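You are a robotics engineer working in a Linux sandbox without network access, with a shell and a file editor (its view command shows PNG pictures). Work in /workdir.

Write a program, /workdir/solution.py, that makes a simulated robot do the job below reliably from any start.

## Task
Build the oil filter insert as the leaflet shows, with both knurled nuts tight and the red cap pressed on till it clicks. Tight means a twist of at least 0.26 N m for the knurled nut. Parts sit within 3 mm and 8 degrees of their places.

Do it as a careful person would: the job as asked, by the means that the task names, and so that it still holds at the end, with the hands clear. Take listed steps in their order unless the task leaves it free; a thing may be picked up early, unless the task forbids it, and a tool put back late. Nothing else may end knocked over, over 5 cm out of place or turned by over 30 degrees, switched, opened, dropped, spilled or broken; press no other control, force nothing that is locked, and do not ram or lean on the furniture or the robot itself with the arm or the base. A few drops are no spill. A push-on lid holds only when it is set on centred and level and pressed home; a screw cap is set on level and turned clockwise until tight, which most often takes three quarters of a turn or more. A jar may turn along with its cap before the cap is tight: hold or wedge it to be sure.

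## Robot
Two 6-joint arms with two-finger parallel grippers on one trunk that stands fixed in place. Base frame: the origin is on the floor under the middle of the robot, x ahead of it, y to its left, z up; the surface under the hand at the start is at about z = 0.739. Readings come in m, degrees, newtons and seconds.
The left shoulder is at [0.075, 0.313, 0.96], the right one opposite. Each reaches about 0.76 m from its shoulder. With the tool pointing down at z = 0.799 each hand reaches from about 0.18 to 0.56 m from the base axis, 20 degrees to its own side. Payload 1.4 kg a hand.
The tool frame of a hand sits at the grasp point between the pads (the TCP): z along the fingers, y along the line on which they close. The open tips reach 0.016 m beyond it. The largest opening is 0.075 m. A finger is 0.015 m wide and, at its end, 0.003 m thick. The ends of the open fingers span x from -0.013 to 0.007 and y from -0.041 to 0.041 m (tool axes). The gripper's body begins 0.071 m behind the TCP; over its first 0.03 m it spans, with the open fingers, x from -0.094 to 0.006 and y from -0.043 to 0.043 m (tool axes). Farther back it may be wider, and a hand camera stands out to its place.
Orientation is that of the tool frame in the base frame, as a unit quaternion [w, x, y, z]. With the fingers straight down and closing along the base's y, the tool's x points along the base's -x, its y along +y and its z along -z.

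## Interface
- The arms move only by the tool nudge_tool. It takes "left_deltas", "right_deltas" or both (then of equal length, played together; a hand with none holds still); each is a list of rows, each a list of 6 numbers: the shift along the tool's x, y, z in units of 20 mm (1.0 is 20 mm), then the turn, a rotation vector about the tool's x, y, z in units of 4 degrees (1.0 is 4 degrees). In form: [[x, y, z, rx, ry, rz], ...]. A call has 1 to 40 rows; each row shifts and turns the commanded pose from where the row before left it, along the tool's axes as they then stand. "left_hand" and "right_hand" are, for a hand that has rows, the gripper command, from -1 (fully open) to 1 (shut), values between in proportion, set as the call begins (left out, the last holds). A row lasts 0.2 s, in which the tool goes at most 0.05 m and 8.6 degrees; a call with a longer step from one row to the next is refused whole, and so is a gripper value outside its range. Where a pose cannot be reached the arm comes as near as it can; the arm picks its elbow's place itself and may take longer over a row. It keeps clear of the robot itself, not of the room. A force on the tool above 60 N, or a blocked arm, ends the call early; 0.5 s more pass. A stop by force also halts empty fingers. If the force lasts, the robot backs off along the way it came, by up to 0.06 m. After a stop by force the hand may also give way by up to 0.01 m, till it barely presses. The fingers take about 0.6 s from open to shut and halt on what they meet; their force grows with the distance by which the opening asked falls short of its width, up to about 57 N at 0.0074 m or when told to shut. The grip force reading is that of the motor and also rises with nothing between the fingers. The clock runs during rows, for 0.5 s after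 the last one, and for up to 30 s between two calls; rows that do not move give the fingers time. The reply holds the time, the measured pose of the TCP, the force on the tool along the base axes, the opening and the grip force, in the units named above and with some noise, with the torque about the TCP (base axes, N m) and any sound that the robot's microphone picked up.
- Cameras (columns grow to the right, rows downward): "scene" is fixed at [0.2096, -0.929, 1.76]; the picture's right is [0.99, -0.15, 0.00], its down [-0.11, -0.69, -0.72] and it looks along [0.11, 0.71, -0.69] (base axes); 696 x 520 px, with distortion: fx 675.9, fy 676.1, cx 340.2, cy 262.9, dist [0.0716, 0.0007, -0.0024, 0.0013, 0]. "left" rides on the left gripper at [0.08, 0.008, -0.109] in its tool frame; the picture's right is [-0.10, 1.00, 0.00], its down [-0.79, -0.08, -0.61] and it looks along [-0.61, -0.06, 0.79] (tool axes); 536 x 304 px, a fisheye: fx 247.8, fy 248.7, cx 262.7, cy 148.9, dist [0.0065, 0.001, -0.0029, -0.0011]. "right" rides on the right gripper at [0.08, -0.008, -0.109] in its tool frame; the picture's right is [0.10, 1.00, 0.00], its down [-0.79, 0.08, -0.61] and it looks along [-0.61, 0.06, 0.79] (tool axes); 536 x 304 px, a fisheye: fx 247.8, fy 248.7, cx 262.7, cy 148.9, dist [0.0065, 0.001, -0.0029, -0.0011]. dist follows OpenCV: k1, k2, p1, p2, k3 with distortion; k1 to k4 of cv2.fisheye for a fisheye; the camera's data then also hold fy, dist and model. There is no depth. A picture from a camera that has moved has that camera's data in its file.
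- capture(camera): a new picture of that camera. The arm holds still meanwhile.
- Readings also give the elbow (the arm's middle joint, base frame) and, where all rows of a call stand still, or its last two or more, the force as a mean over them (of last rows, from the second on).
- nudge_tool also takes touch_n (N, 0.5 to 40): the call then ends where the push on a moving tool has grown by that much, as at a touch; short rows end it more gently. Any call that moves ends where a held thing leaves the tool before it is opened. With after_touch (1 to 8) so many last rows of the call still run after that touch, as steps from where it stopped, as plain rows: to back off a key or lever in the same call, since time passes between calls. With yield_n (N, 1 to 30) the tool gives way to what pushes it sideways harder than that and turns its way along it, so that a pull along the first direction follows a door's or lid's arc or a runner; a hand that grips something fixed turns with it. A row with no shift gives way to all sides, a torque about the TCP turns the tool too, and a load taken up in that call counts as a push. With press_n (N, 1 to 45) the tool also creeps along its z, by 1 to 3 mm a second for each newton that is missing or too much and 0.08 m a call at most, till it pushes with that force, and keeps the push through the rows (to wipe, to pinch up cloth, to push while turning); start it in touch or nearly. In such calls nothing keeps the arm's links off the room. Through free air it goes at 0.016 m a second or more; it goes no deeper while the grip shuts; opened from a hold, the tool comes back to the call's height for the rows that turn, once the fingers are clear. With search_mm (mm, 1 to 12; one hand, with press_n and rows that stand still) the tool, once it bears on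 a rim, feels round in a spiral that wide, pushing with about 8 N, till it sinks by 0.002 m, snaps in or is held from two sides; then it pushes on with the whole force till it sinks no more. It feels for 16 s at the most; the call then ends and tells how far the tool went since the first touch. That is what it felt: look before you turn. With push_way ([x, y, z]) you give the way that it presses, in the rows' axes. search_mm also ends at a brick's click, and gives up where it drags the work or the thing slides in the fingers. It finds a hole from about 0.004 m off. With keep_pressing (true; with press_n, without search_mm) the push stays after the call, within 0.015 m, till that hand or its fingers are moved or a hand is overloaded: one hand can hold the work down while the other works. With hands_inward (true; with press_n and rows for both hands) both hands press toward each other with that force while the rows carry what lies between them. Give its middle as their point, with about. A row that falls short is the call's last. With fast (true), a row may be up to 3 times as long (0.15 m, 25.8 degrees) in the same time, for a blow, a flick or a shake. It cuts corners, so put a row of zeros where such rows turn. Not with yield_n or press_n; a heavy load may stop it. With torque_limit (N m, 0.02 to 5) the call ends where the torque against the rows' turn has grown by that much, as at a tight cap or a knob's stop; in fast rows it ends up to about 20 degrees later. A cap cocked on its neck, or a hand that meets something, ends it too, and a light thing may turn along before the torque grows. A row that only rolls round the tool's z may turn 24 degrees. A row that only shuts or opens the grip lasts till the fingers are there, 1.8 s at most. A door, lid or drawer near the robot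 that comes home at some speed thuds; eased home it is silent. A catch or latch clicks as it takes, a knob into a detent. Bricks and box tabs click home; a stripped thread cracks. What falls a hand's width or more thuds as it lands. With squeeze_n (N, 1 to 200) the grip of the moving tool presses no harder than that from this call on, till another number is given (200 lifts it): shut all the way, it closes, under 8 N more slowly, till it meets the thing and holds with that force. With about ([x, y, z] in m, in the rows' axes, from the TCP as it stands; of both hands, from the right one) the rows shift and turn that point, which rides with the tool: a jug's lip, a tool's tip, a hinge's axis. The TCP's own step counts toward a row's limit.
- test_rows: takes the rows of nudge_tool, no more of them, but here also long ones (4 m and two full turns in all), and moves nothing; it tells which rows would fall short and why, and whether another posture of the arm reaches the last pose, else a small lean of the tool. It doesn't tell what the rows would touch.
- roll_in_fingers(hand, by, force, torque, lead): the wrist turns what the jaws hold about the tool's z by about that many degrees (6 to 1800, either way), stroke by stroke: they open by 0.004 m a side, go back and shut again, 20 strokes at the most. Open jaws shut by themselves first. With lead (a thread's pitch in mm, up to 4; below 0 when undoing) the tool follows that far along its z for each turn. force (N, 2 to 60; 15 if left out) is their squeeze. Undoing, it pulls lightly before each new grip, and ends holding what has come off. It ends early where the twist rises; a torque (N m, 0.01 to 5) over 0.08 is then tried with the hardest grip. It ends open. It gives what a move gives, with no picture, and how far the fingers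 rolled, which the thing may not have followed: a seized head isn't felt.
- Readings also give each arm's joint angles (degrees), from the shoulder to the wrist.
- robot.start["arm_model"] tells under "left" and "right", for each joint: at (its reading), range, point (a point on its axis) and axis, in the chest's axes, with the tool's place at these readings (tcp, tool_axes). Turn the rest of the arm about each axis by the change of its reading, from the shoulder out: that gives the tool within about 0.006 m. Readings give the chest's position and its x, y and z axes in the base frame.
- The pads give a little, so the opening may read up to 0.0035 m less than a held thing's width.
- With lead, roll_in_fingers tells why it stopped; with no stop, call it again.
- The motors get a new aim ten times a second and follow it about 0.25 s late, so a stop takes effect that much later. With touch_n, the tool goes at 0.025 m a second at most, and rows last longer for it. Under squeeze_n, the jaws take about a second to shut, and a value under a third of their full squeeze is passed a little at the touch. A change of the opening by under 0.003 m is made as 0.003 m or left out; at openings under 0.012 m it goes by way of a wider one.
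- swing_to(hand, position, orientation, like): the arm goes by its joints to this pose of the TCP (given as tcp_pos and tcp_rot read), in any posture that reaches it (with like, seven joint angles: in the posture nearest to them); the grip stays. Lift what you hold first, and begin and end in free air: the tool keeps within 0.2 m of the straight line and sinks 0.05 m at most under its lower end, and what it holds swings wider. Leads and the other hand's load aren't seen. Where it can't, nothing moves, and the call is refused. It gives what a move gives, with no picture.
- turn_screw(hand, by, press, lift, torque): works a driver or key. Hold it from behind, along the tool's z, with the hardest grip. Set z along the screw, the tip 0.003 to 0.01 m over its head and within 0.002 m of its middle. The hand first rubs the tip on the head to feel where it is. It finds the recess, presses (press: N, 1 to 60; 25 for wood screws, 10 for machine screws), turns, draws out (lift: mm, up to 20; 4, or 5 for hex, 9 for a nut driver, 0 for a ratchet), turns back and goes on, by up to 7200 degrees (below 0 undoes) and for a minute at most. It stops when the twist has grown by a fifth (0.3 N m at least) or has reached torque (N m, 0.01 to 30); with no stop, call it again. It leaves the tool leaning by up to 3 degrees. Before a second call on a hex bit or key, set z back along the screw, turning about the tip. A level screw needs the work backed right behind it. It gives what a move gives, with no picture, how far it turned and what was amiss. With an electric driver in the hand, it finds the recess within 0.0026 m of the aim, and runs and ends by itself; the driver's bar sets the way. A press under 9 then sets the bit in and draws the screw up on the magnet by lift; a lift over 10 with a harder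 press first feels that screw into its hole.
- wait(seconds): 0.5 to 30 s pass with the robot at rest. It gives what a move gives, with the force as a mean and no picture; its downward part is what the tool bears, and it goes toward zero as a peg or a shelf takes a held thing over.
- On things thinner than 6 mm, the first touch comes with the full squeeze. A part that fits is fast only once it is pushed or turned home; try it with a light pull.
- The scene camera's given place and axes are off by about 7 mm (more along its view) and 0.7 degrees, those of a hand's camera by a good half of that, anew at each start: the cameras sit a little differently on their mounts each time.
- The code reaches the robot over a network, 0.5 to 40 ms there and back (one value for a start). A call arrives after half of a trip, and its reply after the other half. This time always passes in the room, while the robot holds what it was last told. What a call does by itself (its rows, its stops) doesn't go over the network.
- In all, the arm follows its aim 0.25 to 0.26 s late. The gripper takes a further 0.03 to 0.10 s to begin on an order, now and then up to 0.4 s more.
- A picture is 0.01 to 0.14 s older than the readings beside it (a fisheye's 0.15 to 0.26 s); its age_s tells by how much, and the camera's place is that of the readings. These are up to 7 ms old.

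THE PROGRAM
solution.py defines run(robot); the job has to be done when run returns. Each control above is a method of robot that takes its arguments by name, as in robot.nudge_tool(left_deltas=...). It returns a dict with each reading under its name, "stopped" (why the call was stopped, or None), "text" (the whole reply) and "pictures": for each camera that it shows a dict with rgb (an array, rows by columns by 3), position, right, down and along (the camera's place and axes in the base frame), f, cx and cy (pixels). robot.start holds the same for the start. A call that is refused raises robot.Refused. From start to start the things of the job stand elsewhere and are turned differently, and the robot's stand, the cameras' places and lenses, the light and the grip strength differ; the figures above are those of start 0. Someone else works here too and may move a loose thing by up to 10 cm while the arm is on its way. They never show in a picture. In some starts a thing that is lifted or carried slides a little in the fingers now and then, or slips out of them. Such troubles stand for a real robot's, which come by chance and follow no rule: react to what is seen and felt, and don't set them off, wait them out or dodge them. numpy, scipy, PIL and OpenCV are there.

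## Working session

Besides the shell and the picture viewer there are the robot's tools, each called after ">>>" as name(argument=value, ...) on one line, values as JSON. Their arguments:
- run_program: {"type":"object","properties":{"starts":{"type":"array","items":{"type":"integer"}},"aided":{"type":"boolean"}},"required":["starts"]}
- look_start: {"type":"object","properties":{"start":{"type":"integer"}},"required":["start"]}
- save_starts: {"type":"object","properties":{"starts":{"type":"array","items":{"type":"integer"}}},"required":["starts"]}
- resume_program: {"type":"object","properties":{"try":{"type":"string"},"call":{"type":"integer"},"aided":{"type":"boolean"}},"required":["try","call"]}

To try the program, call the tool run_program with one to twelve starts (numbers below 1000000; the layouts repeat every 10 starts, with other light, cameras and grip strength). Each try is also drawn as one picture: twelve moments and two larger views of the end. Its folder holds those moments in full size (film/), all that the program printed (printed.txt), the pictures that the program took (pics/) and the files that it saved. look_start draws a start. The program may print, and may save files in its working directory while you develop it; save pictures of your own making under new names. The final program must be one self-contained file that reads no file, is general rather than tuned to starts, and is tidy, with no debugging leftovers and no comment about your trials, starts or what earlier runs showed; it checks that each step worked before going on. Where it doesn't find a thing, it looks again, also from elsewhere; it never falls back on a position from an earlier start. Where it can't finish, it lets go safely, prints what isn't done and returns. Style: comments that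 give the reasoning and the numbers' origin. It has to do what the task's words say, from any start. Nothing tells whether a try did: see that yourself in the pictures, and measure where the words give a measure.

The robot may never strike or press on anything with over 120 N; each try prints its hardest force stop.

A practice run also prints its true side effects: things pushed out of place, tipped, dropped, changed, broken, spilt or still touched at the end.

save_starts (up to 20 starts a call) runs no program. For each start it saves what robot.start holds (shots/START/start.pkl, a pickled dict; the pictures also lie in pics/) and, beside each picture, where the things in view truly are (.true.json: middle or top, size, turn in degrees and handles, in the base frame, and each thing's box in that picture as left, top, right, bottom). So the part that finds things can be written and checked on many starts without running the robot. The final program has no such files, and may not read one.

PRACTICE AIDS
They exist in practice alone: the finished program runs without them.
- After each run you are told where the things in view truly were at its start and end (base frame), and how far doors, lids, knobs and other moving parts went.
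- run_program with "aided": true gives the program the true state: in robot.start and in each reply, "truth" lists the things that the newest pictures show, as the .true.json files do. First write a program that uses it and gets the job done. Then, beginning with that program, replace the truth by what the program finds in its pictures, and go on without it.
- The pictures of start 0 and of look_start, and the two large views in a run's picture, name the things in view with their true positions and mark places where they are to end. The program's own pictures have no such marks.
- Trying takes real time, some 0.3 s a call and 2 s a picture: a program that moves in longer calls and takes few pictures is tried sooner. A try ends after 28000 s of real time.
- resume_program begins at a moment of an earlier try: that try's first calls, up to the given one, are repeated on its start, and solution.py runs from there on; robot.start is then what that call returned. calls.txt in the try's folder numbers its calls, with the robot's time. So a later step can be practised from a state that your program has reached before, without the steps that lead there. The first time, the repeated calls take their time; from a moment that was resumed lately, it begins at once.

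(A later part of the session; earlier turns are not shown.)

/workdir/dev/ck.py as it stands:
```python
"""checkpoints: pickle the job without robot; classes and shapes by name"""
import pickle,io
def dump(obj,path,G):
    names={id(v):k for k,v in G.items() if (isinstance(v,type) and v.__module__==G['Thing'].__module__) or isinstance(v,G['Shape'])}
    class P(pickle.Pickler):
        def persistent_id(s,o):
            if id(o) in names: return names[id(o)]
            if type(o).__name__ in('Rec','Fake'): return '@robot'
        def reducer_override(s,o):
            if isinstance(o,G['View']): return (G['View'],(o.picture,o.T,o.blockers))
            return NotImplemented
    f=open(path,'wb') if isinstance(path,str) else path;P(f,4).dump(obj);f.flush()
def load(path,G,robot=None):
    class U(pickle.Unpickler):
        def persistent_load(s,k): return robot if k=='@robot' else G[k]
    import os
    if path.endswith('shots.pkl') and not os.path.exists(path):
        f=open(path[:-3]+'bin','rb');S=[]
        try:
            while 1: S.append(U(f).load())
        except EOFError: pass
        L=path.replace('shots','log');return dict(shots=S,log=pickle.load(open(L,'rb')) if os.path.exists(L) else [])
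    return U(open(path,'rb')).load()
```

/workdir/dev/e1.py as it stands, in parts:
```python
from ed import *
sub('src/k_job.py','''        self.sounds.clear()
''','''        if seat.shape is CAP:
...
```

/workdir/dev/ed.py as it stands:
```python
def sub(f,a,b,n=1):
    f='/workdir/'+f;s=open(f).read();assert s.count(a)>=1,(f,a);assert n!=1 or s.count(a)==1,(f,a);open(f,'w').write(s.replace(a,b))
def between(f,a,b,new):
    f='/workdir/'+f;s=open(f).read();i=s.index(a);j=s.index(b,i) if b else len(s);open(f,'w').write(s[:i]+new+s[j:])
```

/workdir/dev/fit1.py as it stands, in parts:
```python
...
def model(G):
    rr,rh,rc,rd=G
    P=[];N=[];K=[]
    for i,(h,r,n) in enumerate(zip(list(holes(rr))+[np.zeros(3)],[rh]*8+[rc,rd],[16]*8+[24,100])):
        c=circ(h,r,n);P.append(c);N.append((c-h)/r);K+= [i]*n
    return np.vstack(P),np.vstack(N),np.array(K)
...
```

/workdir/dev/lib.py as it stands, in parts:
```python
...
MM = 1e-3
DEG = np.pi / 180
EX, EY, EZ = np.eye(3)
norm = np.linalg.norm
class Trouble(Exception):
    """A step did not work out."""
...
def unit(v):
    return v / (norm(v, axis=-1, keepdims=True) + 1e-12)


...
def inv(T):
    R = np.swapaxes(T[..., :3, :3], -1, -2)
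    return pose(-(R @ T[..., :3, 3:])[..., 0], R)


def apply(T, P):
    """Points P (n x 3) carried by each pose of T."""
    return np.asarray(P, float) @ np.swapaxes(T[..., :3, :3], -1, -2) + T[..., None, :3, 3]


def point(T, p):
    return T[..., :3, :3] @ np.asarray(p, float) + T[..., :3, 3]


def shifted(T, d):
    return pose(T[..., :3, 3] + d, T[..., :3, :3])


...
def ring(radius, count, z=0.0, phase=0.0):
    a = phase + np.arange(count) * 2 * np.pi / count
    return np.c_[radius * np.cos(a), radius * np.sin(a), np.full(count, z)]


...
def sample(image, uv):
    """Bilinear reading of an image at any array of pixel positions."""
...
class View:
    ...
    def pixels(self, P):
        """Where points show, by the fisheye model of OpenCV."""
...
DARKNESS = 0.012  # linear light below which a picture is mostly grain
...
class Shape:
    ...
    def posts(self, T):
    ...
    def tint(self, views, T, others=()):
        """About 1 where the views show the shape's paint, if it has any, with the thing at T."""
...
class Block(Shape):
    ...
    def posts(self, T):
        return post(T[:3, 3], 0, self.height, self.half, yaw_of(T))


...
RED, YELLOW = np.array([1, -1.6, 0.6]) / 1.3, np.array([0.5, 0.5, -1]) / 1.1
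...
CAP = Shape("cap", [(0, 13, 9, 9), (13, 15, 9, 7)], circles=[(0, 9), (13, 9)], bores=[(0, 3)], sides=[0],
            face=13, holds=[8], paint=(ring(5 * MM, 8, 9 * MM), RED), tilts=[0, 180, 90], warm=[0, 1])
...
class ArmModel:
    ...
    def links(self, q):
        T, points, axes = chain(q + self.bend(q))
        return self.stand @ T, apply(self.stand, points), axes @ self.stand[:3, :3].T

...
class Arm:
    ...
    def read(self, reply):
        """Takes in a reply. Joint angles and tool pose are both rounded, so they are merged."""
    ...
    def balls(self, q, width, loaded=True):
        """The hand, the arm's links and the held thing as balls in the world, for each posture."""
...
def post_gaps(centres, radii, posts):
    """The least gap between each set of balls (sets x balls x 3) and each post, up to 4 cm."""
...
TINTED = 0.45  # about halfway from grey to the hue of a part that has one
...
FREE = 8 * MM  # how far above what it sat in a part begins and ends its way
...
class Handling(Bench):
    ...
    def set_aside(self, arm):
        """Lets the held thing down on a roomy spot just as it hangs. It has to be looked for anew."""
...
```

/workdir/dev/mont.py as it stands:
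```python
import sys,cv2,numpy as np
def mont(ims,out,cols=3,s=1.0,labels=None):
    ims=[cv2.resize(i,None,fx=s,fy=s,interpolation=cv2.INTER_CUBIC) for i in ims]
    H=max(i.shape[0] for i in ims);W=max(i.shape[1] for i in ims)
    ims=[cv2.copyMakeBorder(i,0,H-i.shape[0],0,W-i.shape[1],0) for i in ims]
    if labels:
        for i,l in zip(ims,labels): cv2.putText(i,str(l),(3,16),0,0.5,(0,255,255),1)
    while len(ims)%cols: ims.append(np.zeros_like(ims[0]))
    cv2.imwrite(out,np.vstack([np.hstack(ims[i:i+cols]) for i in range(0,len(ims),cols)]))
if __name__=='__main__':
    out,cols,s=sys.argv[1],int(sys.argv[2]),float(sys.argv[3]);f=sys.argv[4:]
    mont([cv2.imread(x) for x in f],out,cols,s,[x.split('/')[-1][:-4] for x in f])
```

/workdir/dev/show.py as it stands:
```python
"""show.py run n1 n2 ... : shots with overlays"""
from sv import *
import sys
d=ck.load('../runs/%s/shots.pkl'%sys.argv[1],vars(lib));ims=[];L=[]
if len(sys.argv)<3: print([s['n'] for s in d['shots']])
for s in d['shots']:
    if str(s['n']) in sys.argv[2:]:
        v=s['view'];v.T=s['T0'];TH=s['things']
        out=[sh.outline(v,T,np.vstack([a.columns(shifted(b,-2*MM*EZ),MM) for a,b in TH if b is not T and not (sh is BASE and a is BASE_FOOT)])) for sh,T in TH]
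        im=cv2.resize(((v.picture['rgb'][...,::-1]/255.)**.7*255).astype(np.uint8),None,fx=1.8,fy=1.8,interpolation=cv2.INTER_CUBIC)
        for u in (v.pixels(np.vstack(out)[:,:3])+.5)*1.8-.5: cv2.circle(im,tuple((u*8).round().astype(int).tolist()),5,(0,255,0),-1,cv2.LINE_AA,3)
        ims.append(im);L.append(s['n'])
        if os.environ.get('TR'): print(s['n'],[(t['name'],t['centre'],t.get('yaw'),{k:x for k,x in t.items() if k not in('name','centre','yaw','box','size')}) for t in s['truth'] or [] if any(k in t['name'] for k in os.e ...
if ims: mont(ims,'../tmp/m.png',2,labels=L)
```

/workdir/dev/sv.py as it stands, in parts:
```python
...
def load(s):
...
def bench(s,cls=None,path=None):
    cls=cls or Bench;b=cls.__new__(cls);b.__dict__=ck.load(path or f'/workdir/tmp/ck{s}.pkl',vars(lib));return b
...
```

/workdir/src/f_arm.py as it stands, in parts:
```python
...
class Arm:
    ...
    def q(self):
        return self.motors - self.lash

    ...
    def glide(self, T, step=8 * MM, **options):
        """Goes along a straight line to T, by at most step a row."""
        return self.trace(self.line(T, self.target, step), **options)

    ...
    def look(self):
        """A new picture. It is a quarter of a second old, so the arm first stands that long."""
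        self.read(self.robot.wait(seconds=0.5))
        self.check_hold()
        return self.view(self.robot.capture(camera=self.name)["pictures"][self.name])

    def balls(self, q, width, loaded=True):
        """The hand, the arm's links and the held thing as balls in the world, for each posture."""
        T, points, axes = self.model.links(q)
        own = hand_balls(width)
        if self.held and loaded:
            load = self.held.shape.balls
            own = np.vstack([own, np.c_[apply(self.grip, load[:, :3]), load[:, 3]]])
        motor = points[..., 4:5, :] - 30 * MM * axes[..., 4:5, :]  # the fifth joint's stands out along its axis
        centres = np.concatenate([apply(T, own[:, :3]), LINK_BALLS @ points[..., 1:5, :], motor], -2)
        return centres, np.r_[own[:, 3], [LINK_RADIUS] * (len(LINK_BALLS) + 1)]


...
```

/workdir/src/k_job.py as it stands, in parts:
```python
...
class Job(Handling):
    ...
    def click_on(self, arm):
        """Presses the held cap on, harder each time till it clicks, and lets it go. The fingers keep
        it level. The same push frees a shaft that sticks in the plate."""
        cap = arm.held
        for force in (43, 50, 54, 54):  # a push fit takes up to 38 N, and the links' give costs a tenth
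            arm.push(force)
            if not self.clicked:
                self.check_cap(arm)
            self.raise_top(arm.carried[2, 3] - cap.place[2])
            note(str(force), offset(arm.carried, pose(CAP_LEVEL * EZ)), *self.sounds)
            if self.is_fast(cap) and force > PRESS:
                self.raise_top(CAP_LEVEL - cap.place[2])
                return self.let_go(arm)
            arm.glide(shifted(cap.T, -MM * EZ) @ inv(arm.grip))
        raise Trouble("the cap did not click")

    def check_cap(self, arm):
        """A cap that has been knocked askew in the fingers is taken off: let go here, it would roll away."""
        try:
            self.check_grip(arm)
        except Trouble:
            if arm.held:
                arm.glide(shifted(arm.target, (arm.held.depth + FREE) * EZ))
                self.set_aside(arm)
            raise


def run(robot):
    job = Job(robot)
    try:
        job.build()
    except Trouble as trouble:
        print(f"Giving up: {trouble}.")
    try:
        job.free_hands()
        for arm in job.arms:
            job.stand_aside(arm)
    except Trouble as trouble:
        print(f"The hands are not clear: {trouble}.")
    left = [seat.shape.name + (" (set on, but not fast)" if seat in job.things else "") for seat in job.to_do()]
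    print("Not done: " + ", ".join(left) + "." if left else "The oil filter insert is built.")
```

```bash
cd /workdir/dev; python show.py 101_start105 1143 1147 1151 1135; cp ../tmp/m.png ../tmp/m1.png; python - <<'E'
import pickle,numpy as np
L=pickle.load(open('../runs/101_start105/log.pkl','rb'))
for n,k,a,r in L:
    if (1226<=n<=1240 or 1313<=n<=1323) and k=='nudge_tool':
        print(n,len(a.get('right_deltas',[])),np.round(np.array(r['right_tcp_pos'])*1e3),r['right_joint angles'],np.round(np.array(r['right_elbow'])*1e3),np.round(r['right_ft_force']),(r['stopped'] or '')[30:90])
E
ls ../runs/101_start105/film | head -20; cat ../src/g_space.py
```

```text
1226 35 [364. -16. 792.] [28.2, 49.3, 0.0, 86.4, 50.2, 66.2, 76.2] [ 254. -196. 1132.] [-0. -0. -0.] 
1229 7 [366. -16. 783.] [28.4, 50.0, 0.0, 86.8, 48.5, 67.2, 77.0] [ 255. -194. 1130.] [-4. -3.  6.] 
1230 5 [367. -15. 780.] [28.5, 50.0, 0.0, 87.4, 47.1, 67.2, 77.2] [ 255. -194. 1130.] [-5. -5. 10.] 
1231 5 [368. -14. 779.] [28.5, 50.0, 0.0, 87.7, 46.3, 67.3, 77.4] [ 255. -194. 1130.] [-7. -7. 12.] 
1232 5 [367. -15. 779.] [28.5, 50.2, 0.0, 87.3, 47.0, 67.3, 77.0] [ 256. -193. 1129.] [-14. -10.  15.] 
1233 5 [367. -16. 784.] [28.4, 49.7, 0.0, 87.0, 48.3, 67.2, 77.3] [ 255. -195. 1131.] [ 0. -0.  1.]  the arm was blocked (forearm on something outside); the com
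1234 4 [369. -15. 784.] [28.4, 49.8, 0.0, 87.0, 47.5, 67.2, 77.3] [ 255. -195. 1131.] [ 0. -1.  1.] 
1235 4 [367. -15. 784.] [28.4, 49.7, 0.0, 87.0, 48.2, 67.2, 77.3] [ 255. -195. 1131.] [ 1.  1. -1.] 
1238 24 [ 337. -359.  782.] [-12.4, 13.8, 0.0, 140.2, 6.5, 89.5, 1.3] [ 141. -318. 1216.] [2. 0. 0.] 
1239 9 [ 337. -362.  759.] [-12.7, 18.8, 0.0, 141.2, 0.6, 90.1, 1.3] [ 163. -323. 1210.] [-1. -0.  2.] 
1240 4 [ 337. -362.  759.] [-12.7, 18.8, 0.0, 141.2, 0.6, 90.1, 1.3] [ 163. -323. 1210.] [-0.  1.  1.] 
1313 26 [366. -23. 787.] [31.1, 47.2, 0.0, 86.9, 54.9, 47.9, -102.4] [ 243. -190. 1139.] [-1. -1.  0.] 
1316 6 [372. -16. 771.] [31.3, 49.8, 0.0, 86.1, 52.0, 47.6, -102.8] [ 249. -185. 1130.] [-3. -1.  2.] 
1317 5 [372. -16. 771.] [31.2, 49.9, 0.0, 86.1, 51.7, 47.3, -102.2] [ 250. -185. 1130.] [-2. -0.  5.] 
1318 4 [375. -17. 769.] [31.0, 49.9, 0.0, 86.6, 50.7, 47.6, -102.6] [ 250. -186. 1130.] [-3. -1.  5.] 
1319 4 [375. -17. 768.] [31.1, 49.9, 0.0, 86.5, 50.8, 48.0, -102.6] [ 250. -185. 1130.] [-4. -0.  7.] 
1320 5 [373. -15. 768.] [31.3, 50.0, 0.0, 86.4, 50.9, 47.5, -102.6] [ 250. -185. 1130.] [-5. -2. 10.] 
1321 5 [372. -16. 770.] [31.2, 50.0, 0.0, 86.1, 51.8, 47.5, -102.5] [ 250. -185. 1130.] [-3.  0.  4.] 
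1322 5 [374. -19. 768.] [31.3, 50.0, 0.0, 86.2, 51.4, 48.8, -102.2] [ 250. -185. 1130.] [-1. -0.  6.] 
1323 4 [374. -19. 768.] [31.3, 50.0, 0.0, 86.2, 51.4, 48.8, -102.2] [ 250. -185. 1130.] [-1. -1.  5.] 
00_0s.png
01_84s.png
02_139s.png
03_329s.png
04_622s.png
05_854s.png
06_1184s.png
07_1464s.png
08_2016s.png
09_2770s.png
10_3074s.png
11_3436s.png


# ---------------------------------------------------------------- clearance and routes

def post_gaps(centres, radii, posts):
    """The least gap between each set of balls (sets x balls x 3) and each post, up to 4 cm."""
    gaps = np.full((len(centres), len(posts)), 40 * MM)
    x, y, z = np.moveaxis(centres.astype(np.float32), -1, 0)
    reach = (radii + 40 * MM).astype(np.float32)
    for k, (px, py, yaw, length, width, radius, top) in enumerate(posts.tolist()):
        size = reach + (radius + np.hypot(length, width))
        i, j = np.nonzero((z - reach < top) & (abs(x - px) < size) & (abs(y - py) < size))
        if len(i):
            dx, dy, up = x[i, j] - px, y[i, j] - py, z[i, j] - top
            u = abs(dx * np.cos(yaw) + dy * np.sin(yaw)) - length
            v = abs(dy * np.cos(yaw) - dx * np.sin(yaw)) - width
            out = corner_gap(u, v) - radius
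            np.minimum.at(gaps[:, k], i, corner_gap(out, up) - radii[j])
    return gaps


def corner_gap(u, v):
    return np.hypot(np.maximum(u, 0), np.maximum(v, 0)) + np.minimum(np.maximum(u, v), 0)


class Space:
    """The room that an arm has among the posts and beside the other arm."""
    APART = 30 * MM  # the robot stops short of its own limbs at about half of this

    def __init__(self, arm, posts, other=None, loaded=True):
        self.arm, self.posts, self.other, self.loaded = arm, posts, other, loaded
        self.others = None
        if other:
            centres, radii = other.balls(other.q, other.width)
            self.others = centres[radii > 7 * MM], radii[radii > 7 * MM] + self.APART

    def beside(self, thing):
        return Space(self.arm, np.vstack([self.posts, thing.shape.posts(thing.T)]), self.other, False)

    def gaps(self, q, width):
        """For each posture: the gap to each post, under the fingers, under the rest, to the other arm."""
        centres, radii = self.arm.balls(q, width, self.loaded)
        under = centres[..., 2] - radii
        fingers = 2 * len(FINGER_BALLS)
        apart = np.full(len(q), 40 * MM)
        if self.others:
            big = radii > 7 * MM
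            between = cdist(centres[:, big].reshape(-1, 3), self.others[0]) - self.others[1]
            apart = (between.min(1).reshape(len(q), -1) - radii[big]).min(1)
        return np.c_[post_gaps(centres, radii, self.posts), under[:, :fingers].min(1),
                     under[:, fingers:].min(1), apart]

    def clearance(self, q, width):
        return self.gaps(np.atleast_2d(q), width).min(1)

    def route(self, goal, width, rng):
        """Corner postures of a short clear way to goal, as wide as can be had, or None.

        Near its two ends the way may be as tight as these ends are."""
        ends = np.array([self.arm.q, goal])
        tight = self.clearance(ends, width) - 2 * MM

        def advance(a, b):
            """How much of the straight leg from a to b is clear (0 to 1)."""
            leg = np.linspace(a, b, int(stride(a, b) / (8 * MM)) + 3)[1:]
            wanted = np.minimum((tight + 0.1 * stride(leg[:, None], ends)).min(1), margin * MM)
            return np.logical_and.accumulate(self.clearance(leg, width) >= wanted).mean()

        for count, margin in ((30, 22), (100, 14), (250, 9), (700, 5)):
            way = joined_trees(ends, self.cloud(ends, count, rng), advance)
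            if way:
                return shortened(shortened(way[::-1], advance)[::-1], advance)[1:]
        return None

    def cloud(self, ends, count, rng):
        """Postures straight above and behind the two ends, and count more about the way between."""
        poses = [shifted(T, (up * EZ - back * unit(T[:3, 2] * [1, 1, 0])) * MM)
                 for back, up in grid([0, 30, 90], [170, 100, 45]) for T in self.arm.model.tool(ends)]
        T = self.arm.model.tool(ends[0] + np.outer(rng.uniform(-0.3, 1.3, count).clip(0, 1), ends[1] - ends[0]))
        size = rng.uniform(0.3, 1, (count, 1))
        shift = rng.uniform([-0.16, -0.1, -0.03], [0.05, 0.1, 0.25], (count, 3)) * size
        swing = Rotation.from_rotvec(rng.normal([0, -0.2, 0], [0.2, 0.3, 0.4], (count, 3)) * size)
        q, room = self.arm.model.joints(np.vstack([poses, pose(T[:, :3, 3] + shift, swing.as_matrix() @ T[:, :3, :3])]))
        return q[room > 1 * DEG]


def stride(a, b):
    """About how far the hand goes between two postures."""
    return norm((a - b) * [0.55, 0.5, 0.45, 0.28, 0.22, 0.14], axis=-1)


def joined_trees(ends, cloud, advance):
    """Grows a tree of clear legs from each end, by turns toward the cloud and toward each other."""
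    def grow(tree, target):
        branch = tree[np.argmin(stride(np.array([branch[-1] for branch in tree]), target))]
        share = advance(branch[-1], target)
        if share > 0:
            branch = branch + [branch[-1] + (target - branch[-1]) * (1 if share == 1 else 0.8 * share)]
            tree.append(branch)
        return branch, share == 1

    trees = [[[end]] for end in ends]
    for target, side in itertools.product([ends[1], *cloud], (0, 1)):
        branch, _ = grow(trees[side], target)
        other, met = grow(trees[1 - side], branch[-1])
        if met:
            return (branch + other[-2::-1])[::1 - 2 * side]
    return None


def shortened(way, advance):
    """The way with each corner put as far along it as a clear leg reaches."""
    marks = [way[0]] + [q for a, b in zip(way, way[1:]) for q in np.linspace(a, b, int(stride(a, b) / 0.06) + 2)[1:]]
    kept = [0]
    while kept[-1] < len(marks) - 1:
        at = kept[-1]
        kept.append(next((k for k in range(len(marks) - 1, at + 1, -1) if advance(marks[at], marks[k]) == 1), at + 1))
    return [marks[k] for k in kept]
```

View /workdir/tmp/m1.png

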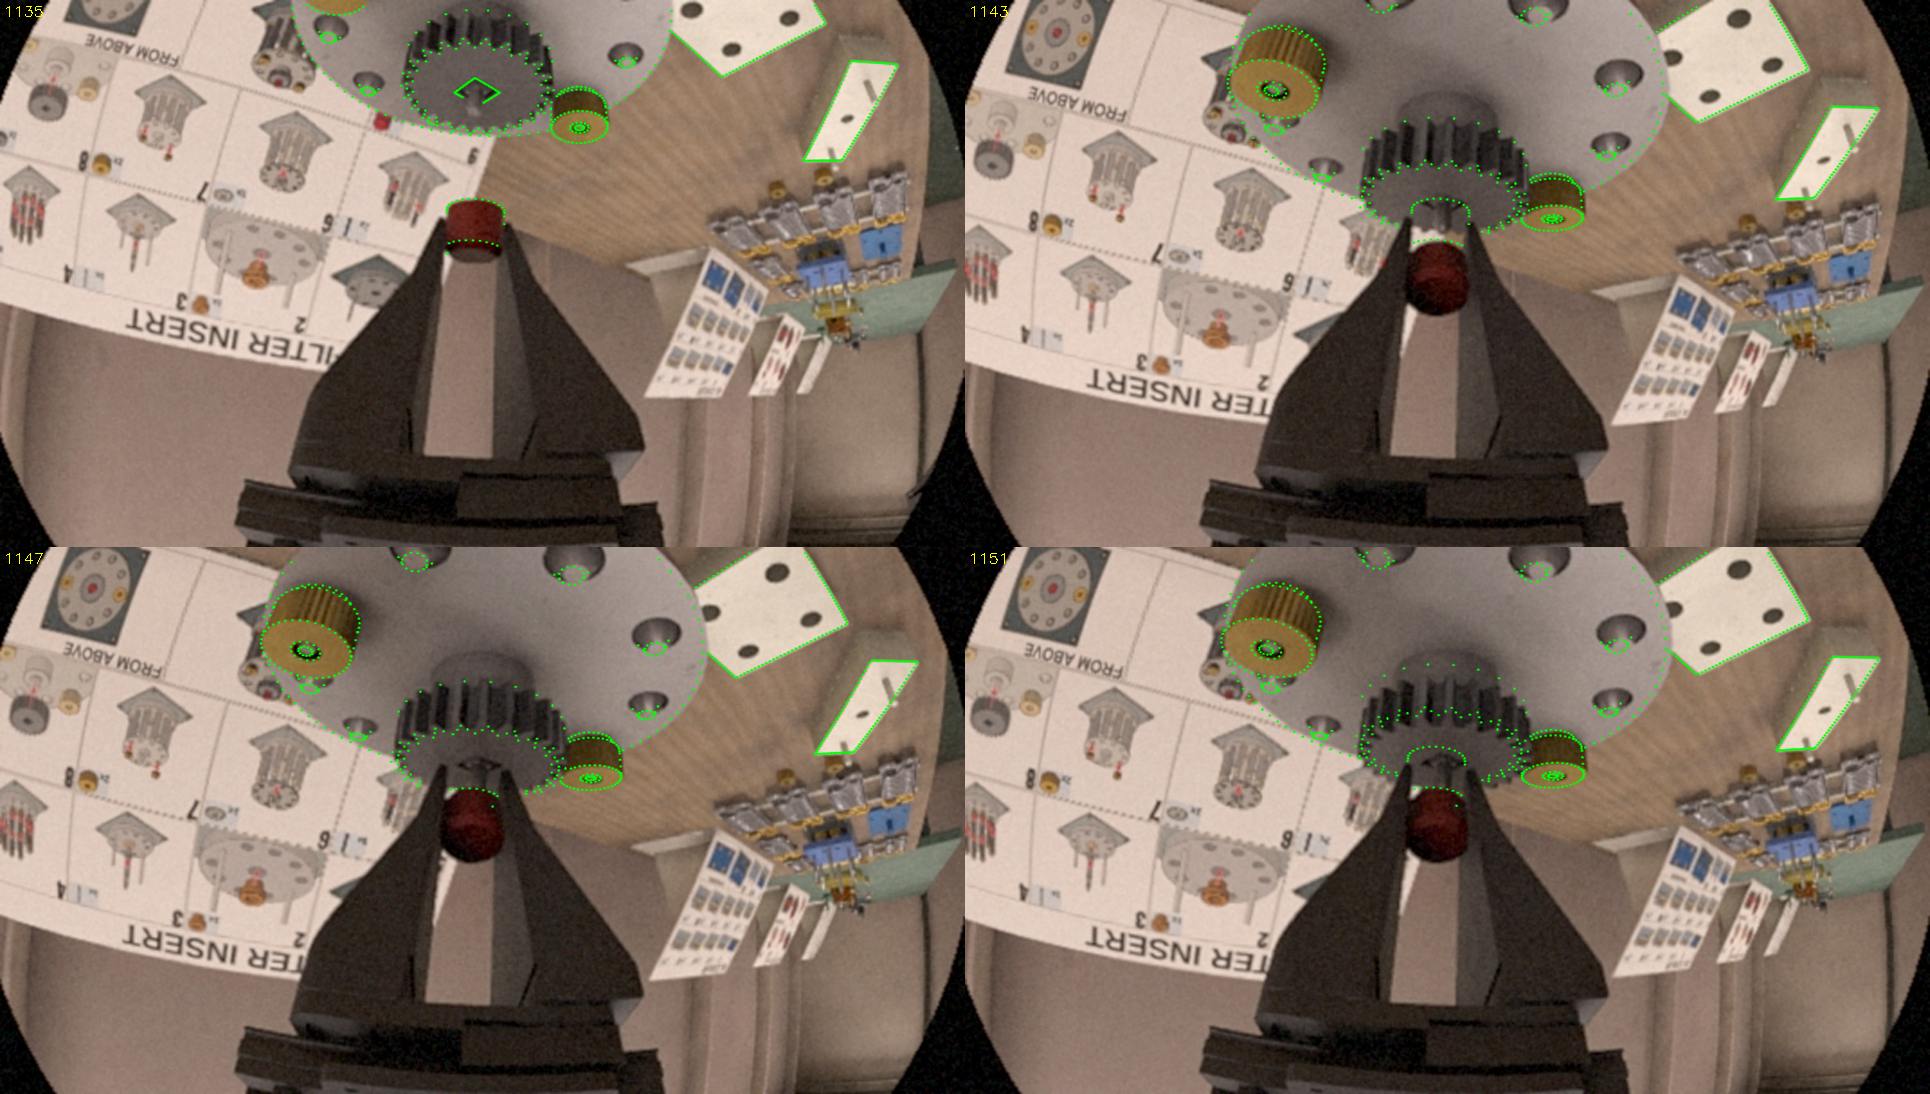

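```bash
cd /workdir/dev; cat ../src/d_hand.py; cat > t121.py <<'E'
from sv import *
L={n:r for n,k,a,r in pickle.load(open('../runs/101_start105/log.pkl','rb'))}
for c,n in((1214,1230),(1301,1317),(1409,1425),(1658,1674)):
    b=bench(0,Job,'../runs/101_start105/ck%d.pkl'%c);a=b.arms[1];a.read(L[n])
    T,P,A=a.model.links(a.q);C,R=a.balls(a.q,a.width,False)
    print(n,L[n]['clock'],'q',a.q/DEG,'tcp',T[:3,3]*1e3,'wrist',P[3]*1e3,'hub',P[4]*1e3,'ax4',A[3],'ax5',A[4],'\n tool x',T[:3,0],'y',T[:3,1],'z',T[:3,2],'F',L[n]['right_ft_force'],L[n]['right_ft_torque'])
    for t in b.things:
        p=t.shape.posts(t.T);g=np.array([post_gaps(C[None,k:k+1],R[k:k+1],p).min() for k in range(len(C))])
        if g.min()<.039 and t.shape is not CAP: print('  ',t.shape.name,'%.0f'%(g.min()*1e3),g.argmin()-len(C),point(inv(T),C[g.argmin()])*1e3,R[g.argmin()])
E
python t121.py; grep -n " 27[67][0-9]\.[0-9] s" ../runs/101_start105/calls.txt | head -20
```

```text
# ---------------------------------------------------------------- the hand
# Tool frame, mm. The spans are those of the robot's description; the fingers' taper, the
# camera's stalk and the motor were measured in pictures of one hand taken by the other.

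OPEN = 75 * MM
FINGER = np.array([  # corners of one finger: x, thickness from the pad outward, z
    [4, 0, 16], [-3, -0.6, 16], [4, 2, 16], [-3, 2, 16], [7, 0, 8], [7, 3, 8], [7, 23, -54],
    [7, 23, -66], [7, 3, -66], [-90, 3, -66], [-90, 23, -66], [-90, 3, -60], [-90, 23, -60]]) * MM
FINGERTIP = np.array([4, 0, 16]) * MM  # the edge with which the shut, leaning hand touches a level top
BODY = grid([-94, 7], [-43, 43], [-60, -125]) * MM
FINGER_EDGES = np.array([  # the edges of a finger that the hand's camera sees against the room
    [[7, 2.4, 11], [7, 5.9, -8]], [[7, 6.6, -14], [7, 15.1, -34]], [[-8, -0.6, 9], [-52, 2.6, -36]]]) * MM


def hand_blockers(width, camera):
    """Fingers and body as convex pieces (rows of plane equations) in the camera's frame."""
    pieces = [(FINGER + EY * width / 2) * [1, side, 1] for side in (-1, 1)] + [BODY]
    planes = [ConvexHull(apply(inv(camera), corners)).equations for corners in pieces]
    return [np.unique(p.round(6), axis=0) - [0, 0, 0, 0.5 * MM] for p in planes]


def finger_outline(width):
    edges = []
    for side in (-1, 1):
        for (a, b), out in zip(FINGER_EDGES, (1, 1, -1)):
            a, b = ((p + EY * width / 2) * [1, side, 1] for p in (a, b))
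            edges.append(line_edge(a, b, EY * side * out, 1, 1.5 * MM))
    return np.vstack(edges)


# For clearance the hand is a set of balls: rows of x, y, z and radius.
FINGER_BALLS = np.vstack([  # z, thickness there, and the x of both edges
    ball_row([front - t / 2, t / 2, z], [back + t / 2, t / 2, z], t / 2, count)
    for z, t, front, back, count in [
        (14.5, 3, 5, -4, 2), (9, 3.2, 7, -9, 3), (2, 4.4, 7, -16, 4), (-6, 5.8, 7, -24, 5),
        (-15, 7.5, 7, -33, 5), (-25, 11, 7, -43, 5), (-36, 16, 7, -56, 5), (-52, 23, 7, -95, 7)]]) * MM
BODY_BALLS = np.vstack(
    [ball_row([1, -38, z], [1, 38, z], 6, 7) for z in (-70, -95)]                    # the rail's edges
    + [ball_row([x, -28, -84], [x, 28, -84], 18, 3) for x in (-15, -46, -78)]        # the rail
    + [ball_row([-44, 0, -120], [-44, 0, -170], 38, 3),                              # the motors
       ball_row([0, 0, -122], [66, 0, -122], 10, 6),                                 # the stalk
       ball_row([88, -9, -120], [88, 9, -120], 17, 3)]) * MM                         # the camera


def hand_balls(width):
    finger = FINGER_BALLS + [0, width / 2, 0, 0]
    return np.vstack([finger, finger * [1, -1, 1, 1], BODY_BALLS])
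1230 2364.6 q [28.59 50.02 87.41 47.11 67.28 77.28] tcp [-171.86  -43.3    41.86] wrist [ -95.07 -115.5   252.21] hub [ -99.58 -118.91  178.43] ax4 [-0.53  0.85 -0.01] ax5 [-0.84 -0.53  0.08] 
 tool x [-0.66  0.65  0.38] y [0.71 0.71 0.02] z [-0.26  0.28 -0.92] F [-5.2, -5.3, 9.7] [-0.18, 0.33, 0.01]
   rod 38 -1 [ -51.22   29.12 -166.3 ] 0.045
   candle 20 -1 [ -51.22   29.12 -166.3 ] 0.045
   candle 38 -1 [ -51.22   29.12 -166.3 ] 0.045
   top plate 15 -1 [ -51.22   29.12 -166.3 ] 0.045
   nut 29 -1 [ -51.22   29.12 -166.3 ] 0.045
   candle rack 27 -45 [-83.5 -19.8 -52. ] 0.0115
1317 2547.8 q [  31.29   49.92   86.12   51.7    47.39 -102.18] tcp [-165.17  -42.95   32.09] wrist [-103.83  -96.74  257.56] hub [-111.54 -102.74  184.21] ax4 [-0.57  0.82 -0.01] ax5 [-0.81 -0.57  0.13] 
 tool x [ 0.53 -0.51 -0.68] y [-0.71 -0.7  -0.03] z [-0.46  0.49 -0.74] F [-1.6, -0.4, 5.0] [0.02, -0.04, 0.0]
   candle 19 -1 [ -37.05  -29.18 -166.3 ] 0.045
   candle 28 -1 [ -37.05  -29.18 -166.3 ] 0.045
   top plate 13 -1 [ -37.05  -29.18 -166.3 ] 0.045
   nut 35 -1 [ -37.05  -29.18 -166.3 ] 0.045
   candle rack 20 -10 [  88.    9. -120.] 0.017
1425 2774.0 q [ 33.08  49.94  85.8   51.71  51.79 -98.04] tcp [-168.92  -45.06   27.33] wrist [-111.14  -85.25  258.52] hub [-118.36  -91.3   185.12] ax4 [-0.6   0.8  -0.01] ax5 [-0.8  -0.59  0.13] 
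 tool x [ 0.53 -0.58 -0.62] y [-0.72 -0.69  0.03] z [-0.44  0.43 -0.79] F [-0.3, 0.6, 1.8] [0.04, -0.02, 0.03]
   candle 20 -1 [ -39.18  -29.61 -166.3 ] 0.045
   candle 22 -1 [ -39.18  -29.61 -166.3 ] 0.045
   top plate 12 -1 [ -39.18  -29.61 -166.3 ] 0.045
   candle rack 26 -11 [  88.    0. -120.] 0.017
1674 3241.2 q [  31.09   49.4    87.03   51.33   47.65 -103.13] tcp [-165.36  -45.48   32.18] wrist [-105.02  -99.37  257.99] hub [-112.77 -105.35  184.64] ax4 [-0.57  0.82 -0.01] ax5 [-0.82 -0.56  0.13] 
 tool x [ 0.54 -0.5  -0.67] y [-0.7  -0.71 -0.04] z [-0.46  0.49 -0.74] F [-3.6, -2.0, 4.8] [0.0, -0.04, -0.01]
   candle 21 -1 [ -36.57  -29.07 -166.3 ] 0.045
   candle 31 -1 [ -36.57  -29.07 -166.3 ] 0.045
   top plate 16 -1 [ -36.57  -29.07 -166.3 ] 0.045
   nut 37 -1 [ -36.57  -29.07 -166.3 ] 0.045
   candle rack 20 -10 [  88.    9. -120.] 0.017
1418:1418 2760.9 s nudge_tool
1419:1419 2761.9 s wait
1420:1420 2761.9 s capture
1421:1421 2769.8 s nudge_tool
1422:1422 2770.9 s wait
1423:1423 2770.9 s capture
1424:1424 2772.6 s nudge_tool
1425:1425 2774.0 s nudge_tool
1426:1426 2775.3 s nudge_tool
1427:1427 2776.6 s nudge_tool
1428:1428 2778.2 s nudge_tool
1429:1429 2779.5 s nudge_tool
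```

View /workdir/runs/101_start105/film/09_2770s.png

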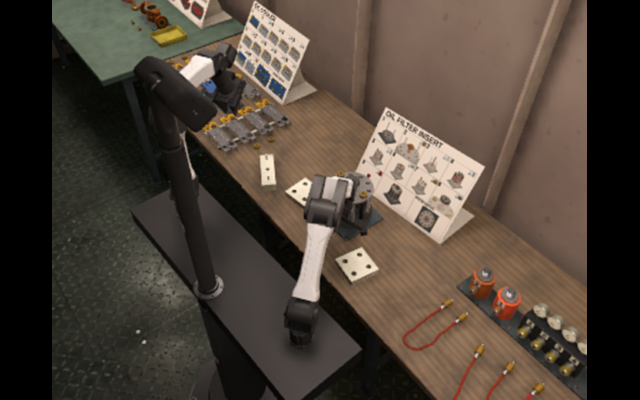

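```bash
cd /workdir/dev; cat > t122.py <<'E'
from sv import *
import glob
L={n:r for n,k,a,r in pickle.load(open('../runs/101_start105/log.pkl','rb'))}
rim=ring(75*MM,720,146*MM)
for c,ns in((1214,(1226,1229,1230,1232)),(1301,(1316,1317,1320)),(1409,(1425,1428)),(1658,(1674,1677))):
    b=bench(0,Job,'../runs/101_start105/ck%d.pkl'%c);a=b.arms[1]
    for n in ns:
        a.read(L[n]);T,P,A=a.model.links(a.q);z=unit(P[4]-P[3]);F=np.array([-A[4],np.cross(z,-A[4]),z])
        X=(rim-P[4])@F.T;r=np.hypot(X[:,1],X[:,2]);k=np.hypot(np.maximum(X[:,0]-.07,0),np.maximum(r-.025,0)).argmin()
        print(n,X[k]*1e3,'%.1f'%(r[k]*1e3),np.array(L[n]['right_ft_force'])@F.T)
out=[]
for f in sorted(glob.glob('../runs/08[78]_*/shots.bin')+glob.glob('../runs/090_*/shots.bin')+glob.glob('../runs/10[01]_*/shots.bin')+glob.glob('../runs/059_*/shots.bin')):
    row=[]
    for s in ck.load(f[:-3]+'pkl',vars(lib))['shots']:
        if s['k'] is not None and s['things'][s['k']][0] is CAP:
            v=s['view'];v.T=s['T0'];row.append('%.1f'%CAP.tint([v],s['things'][s['k']][1]))
    print(f.split('/')[2][-6:],*row,end=' | ')
E
python t122.py
```

```text
1226 [ 83.34 -18.13  32.71] 37.4 [-0.59  0.21  0.16]
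1229 [ 81.13 -18.48  27.36] 33.0 [-6.04  0.36 -5.57]
1230 [ 80.7  -18.81  26.23] 32.3 [-7.94  1.79 -9.11]
1232 [ 80.07 -18.92  25.16] 31.5 [-18.36   0.69 -13.64]
1316 [80.79 -9.25 28.34] 29.8 [-3.81 -0.87 -1.81]
1317 [80.45 -9.6  27.78] 29.4 [-2.19 -0.55 -4.76]
1320 [ 79.88 -10.02  26.53] 28.4 [-6.55 -1.63 -8.87]
1425 [78.84 -1.17 29.33] 29.4 [-0.11 -0.65 -1.81]
1428 [78.13 -0.82 28.33] 28.3 [-3.58  0.54 -4.6 ]
1674 [ 82.96 -11.31  27.84] 30.1 [-4.7  -0.37 -4.22]
1677 [ 79.87 -12.08  26.43] 29.1 [-5.28 -1.3  -8.89]
tart72 0.6 0.5 | tart73 1.4 0.4 | tart74 | tart75 0.6 0.7 | tart76 0.6 0.4 | tart77 | tart78 | tart79 | tart80 0.6 0.6 | tart81 | tart82 0.2 0.2 0.2 0.1 0.2 0.3 | tart83 1.3 0.5 | tart84 0.4 0.5 | tart85 1.2 1.2 | tart86 0.9 0.7 | tart87 0.3 0.7 | tart88 0.2 0.3 | tart89 0.6 0.9 | tart90 0.6 0.4 | tart91 | tart91 0.5 0.8 0.6 0.4 0.6 1.3 1.2 1.0 1.0 1.1 1.0 1.0 1.2 1.2 1.1 1.4 1.3 1.1 0.5 0.3 0.3 0.3 0.3 0.4 0.4 0.6 0.5 | art102 0.2 0.2 | art104 0.7 1.0 | art105 0.7 0.7 0.3 0.0 0.1 0.6 1.2 1.2 1.1 1.4 0.4 0.0 1.5 0.5 | art106 0.4 0.3 | art107 0.4 0.4 | art109 0.6 1.2 | art110 0.2 0.1 | art111 0.6 0.5 | tart93 0.8 0.3 0.2 0.3 | tart98 0.1 0.5 | art107 0.4 0.4 0.4 | art105 0.7 0.7 0.2 0.1 0.2 0.3 1.5 1.3 0.9 0.2 0.1 0.9 0.9 0.9 0.9 0.3 0.2 0.3 0.2 0.3 0.2 0.2 0.2 0.2 0.2 0.3 0.2 1.0 0.2 0.9 0.8 0.2 0.2 0.9 0.9 | 
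```

```bash
cd /workdir/dev; cat > t123.py <<'E'
from sv import *
import glob
ims=[];LB=[]
for f in sorted(glob.glob('../runs/087_*/shots.bin')+glob.glob('../runs/090_*/shots.bin')+glob.glob('../runs/10[01]_*/shots.bin')+glob.glob('../runs/059_*/shots.bin')):
    row=[]
    for s in ck.load(f[:-3]+'pkl',vars(lib))['shots']:
        if s['k'] is not None and s['things'][s['k']][0] is CAP:
            v=s['view'];v.T=s['T0'];T=s['things'][s['k']][1]
            if norm(T[:2,3])>.01: continue
            l=sample(v.light,v.pixels(apply(T,CAP.paint[0])));P=np.vstack([ring(5*MM,8,z*MM) for z in(3,6,9,12)]);m=sample(v.light,v.pixels(apply(T,P))).mean(0)
            row.append('%.1f/%.1f'%(np.log(l.mean(0)+1e-4)@RED,np.log(m+1e-4)@RED))
    if row: print(f.split('/')[2][-3:],*row,end=' | ')
E
python t123.py
```

```text
t72 1.9/1.6 | t73 2.1/2.3 | t75 2.3/1.8 | t76 1.8/1.7 | t80 2.0/2.1 | t82 0.9/0.6 0.9/0.6 0.9/0.6 1.1/0.8 | t83 2.5/2.6 | t84 2.1/2.2 | t85 2.9/2.2 | t86 2.2/1.7 | t87 1.9/2.0 | t88 2.1/1.8 | t89 2.4/2.0 | t90 1.8/2.1 | 102 1.4/1.3 | 104 2.7/2.7 | 105 2.2/1.9 2.3/2.1 | 106 2.7/1.7 | 107 2.0/2.4 | 109 2.9/2.5 | 110 2.0/2.4 | 111 3.1/2.9 | t93 1.0/1.0 0.8/0.8 0.9/0.9 | t98 2.0/1.9 | 107 2.0/2.4 1.9/2.3 | 105 2.2/1.9 0.2/0.2 0.3/0.3 0.2/0.3 | 
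```

```bash
cd /workdir/dev; python - <<'E'
from ed import *
between('src/k_job.py','    def check_cap(self, arm):','\n\ndef run(robot)','''    def check_cap(self, arm):
        """A cap that has been knocked up between the fingers is set aside: let go here, it would roll away."""
        view = arm.look()
        # In the fingers' shadow a single pixel is mostly grain, so the hue is that of their mean.
        light = sample(view.light, view.pixels(apply(arm.carried, CAP.paint[0]))).mean(0)
        if np.log(light + DARKNESS / 100) @ RED < TINTED:
            arm.glide(shifted(arm.target, (arm.held.depth + FREE) * EZ))
            self.set_aside(arm)
            raise Trouble("the cap was knocked off the shaft")
''')
sub('src/k_job.py','(43, 50, 54, 54)','(43, 52, 52)')
sub('src/f_arm.py','''30 * MM * axes[..., 4:5, :]  # the fifth joint's stands out along its axis''','''50 * MM * axes[..., 4:5, :]  # the fifth joint's stands out by 80 mm''')
E
./build.sh main_a.py; cat mc.py
cat > t124.py <<'E'
"""least gap of the wrist motor ball in recorded runs"""
from sv import *
import glob
for r in sorted(glob.glob('../runs/090_*')+glob.glob('../runs/087_*')):
    L=pickle.load(open(r+'/log.pkl','rb'));C=sorted(int(f.split('/ck')[-1][:-4]) for f in glob.glob(r+'/ck*.pkl'));best=(1,)
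    for c,e in zip(C,C[1:]+[C[-1]+30]):
        b=bench(0,Job,r+'/ck%d.pkl'%c)
        for n,k,a,x in L:
            if c<n<=min(e,c+40) and k=='nudge_tool':
                arm=b.arms['right_deltas' in a];arm.read(x);P,R=arm.balls(arm.q[None],arm.width,False);posts=b.posts(arm)
                g=post_gaps(P[:,-1:],R[-1:],posts)[0];best=min(best,(g.min(),n,round(posts[g.argmin(),6]*1e3),round(posts[g.argmin(),0]*1e3)))
    print(r[-3:],'%.0f'%(best[0]*1e3),*best[1:],end=' | ')
E
python t124.py
```

```text
2289 solution.py
ATTR? fit any 1752
"""random layouts, ideal motion and perception: mc.py first last"""
from sv import *
import sys
def first(s): return bench(0,Job,'../runs/058_start%d/ck109.pkl'%(62+s%10))
lib.note=lambda *a:None;LOGT=[];lib.say=lambda *a,**k:LOGT.append(' '.join(map(str,a)));lib.PRESS=0;lib.NUTYAW=lambda a:''
X=pickle.load(open('../tmp/X.pkl','rb'))
class R0: n=''
def send(a,postures,opening=None,**o):
    if opening is not None: a.opening=opening;a.width=opening or a.next_width
    a.aim=np.array(postures[-1]);a.load=0;a.motors=a.aim;return False
Arm.send=send;Arm.SLACK=Arm.LASH=np.zeros(6);Arm.look=lambda a:None;Arm.bear=lambda *a:None
def push(a,f): a.sounds.append('snap')
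Arm.push=push
og=Job.grasp
def grasp(b,arm,t,i): arm.next_width=t.shape.width_at(t.shape.holds[i[0]])-1.2*MM;og(b,arm,t,i)
Job.grasp=grasp;Job.confirm=lambda b,a,t,r:shifted(t.T,b.rng.normal(0,.5*MM,3)*[1,1,.3]) if r>.003 else t.T
def cg(b,arm): arm.grip=moved(arm.grip,b.rng.normal(0,[.3*MM]*3+[.2*DEG]*3))
Job.check_grip=cg
def sq(b,v): b.seats[-2].T=upright(b.seats[-2].place,b.spin)
Job.sight_square=sq;Job.examine=lambda b,t:True
def la(b,step=None):
    for a in b.arms: b.stand_aside(a)
Job.look_around=la;Job.get_ready=lambda b:None
def tighten(b,seat):
    nut=Thing(NUT,upright([*seat.place[:2],PLATE_TOP+MM]));arm,g,f,l=b.strokes(nut);b.stand_aside(b.other(arm));T=upright(nut.place,f)@g
    b.go_near(arm,T,2*(NUT.radius+NARROW+MM));arm.approach(T,(14,5));arm.trace(upright(nut.place,np.linspace(f,l,9))@g);arm.trace(upright(nut.place,np.linspace(l,f,9))@g);b.withdraw(arm);b.tight.append(seat);b.arcs.append(round((f-l)/DEG));seat.T=upright([*seat.place[:2],PLATE_TOP])
Job.tighten=tighten
def layout(seed):
    r=np.random.default_rng(seed);b=first(40+seed%10);b.tried=[];b.arcs=[];b.spin=r.uniform(-.7,.7)*(r.random()<.3)
    S=upright([r.uniform(-.535,-.41),r.uniform(-.12,.11),r.uniform(.212,.23)],r.uniform(-7,7)*DEG)
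    for a in b.arms:
        m=a.model;m.x=X[r.integers(len(X))].copy();m.x[9]=r.normal(0,X[:,9].std());m.trim*=0;m.stand=S@pose(.3*a.side*EY);a.robot=R0;a.lash=a.slack=a.droop=np.zeros(6);a.aim=a.motors
    while True:
        b.things=list(b.fixed)
        for sh,xs,ys,yaw in [(RACK,(-.17,.05),(.15,.22),25),(RACK,(-.17,.05),(-.22,-.145),25),(HOLDER,(-.16,.09),(.34,.395),35),(PLATE,(-.14,.1),(-.36,-.3),10)]+[(sh,(-.215,.15),(-.39,.39),180) for sh in(GEAR,BUSH,NUT,NUT,CAP)]:
            for _ in range(200):
                t=Thing(sh,upright([r.uniform(*xs),r.uniform(*ys),0],r.uniform(-yaw,yaw)*DEG))
                pts=apply(t.T,sh.edges[:,:3])*[1,1,0];P=np.vstack([b.fences]+[o.shape.posts(o.T) for o in b.things])
                if post_gaps(pts[None],np.zeros(len(pts)),P).min()>6*MM and min(norm((t.place-a.model.stand[:3,3])[:2]) for a in b.arms)<.62: break
            else: break
            b.things.append(t)
        else: break
    b.slots=[Thing(shape,rack.T@pose(np.array(place)*MM),depth*MM) for rack in b.things for shape,place,depth in STOWAGE.get(rack.shape,())];b.things+=b.slots
    return b
if __name__=='__main__':
  lib.print=lambda *a:None
  for seed in (range(*map(int,sys.argv[1].split(':'))) if ':' in sys.argv[1] else map(int,sys.argv[1:])):
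    b=layout(seed);LOGT.clear();t0=time.time();Job.ATTEMPTS=3
    try: b.build();res=''
    except Trouble as e: res='FAIL %s #%d'%(e,b.seats.index(b.to_do()[0]))
    tr=[l.split('TROUBLE')[1].strip() for l in LOGT if 'TROUBLE' in l];st=[l.split()[0] for l in LOGT if 'STOP' in l]
    print(seed,res,sorted(set(tr)),st,min(b.arcs+[999]),'d4',*[round(a.model.x[9]/DEG,1) for a in b.arms],'far',*[round(norm(a.model.stand[:2,3]),2) for a in b.arms],'%.0fs'%(time.time()-t0),flush=True)Traceback (most recent call last):
  File "/workdir/dev/t124.py", line 10, in <module>
    arm=b.arms['right_deltas' in a];arm.read(x);P,R=arm.balls(arm.q[None],arm.width,False);posts=b.posts(arm)
                                    ~~~~~~~~^^^
  File "/workdir/dev/lib.py", line 867, in read
    self.sounds += reply["heard"].split(", ") if reply.get("heard") else []
    ^^^^^^^^^^^
AttributeError: 'Arm' object has no attribute 'sounds'
```

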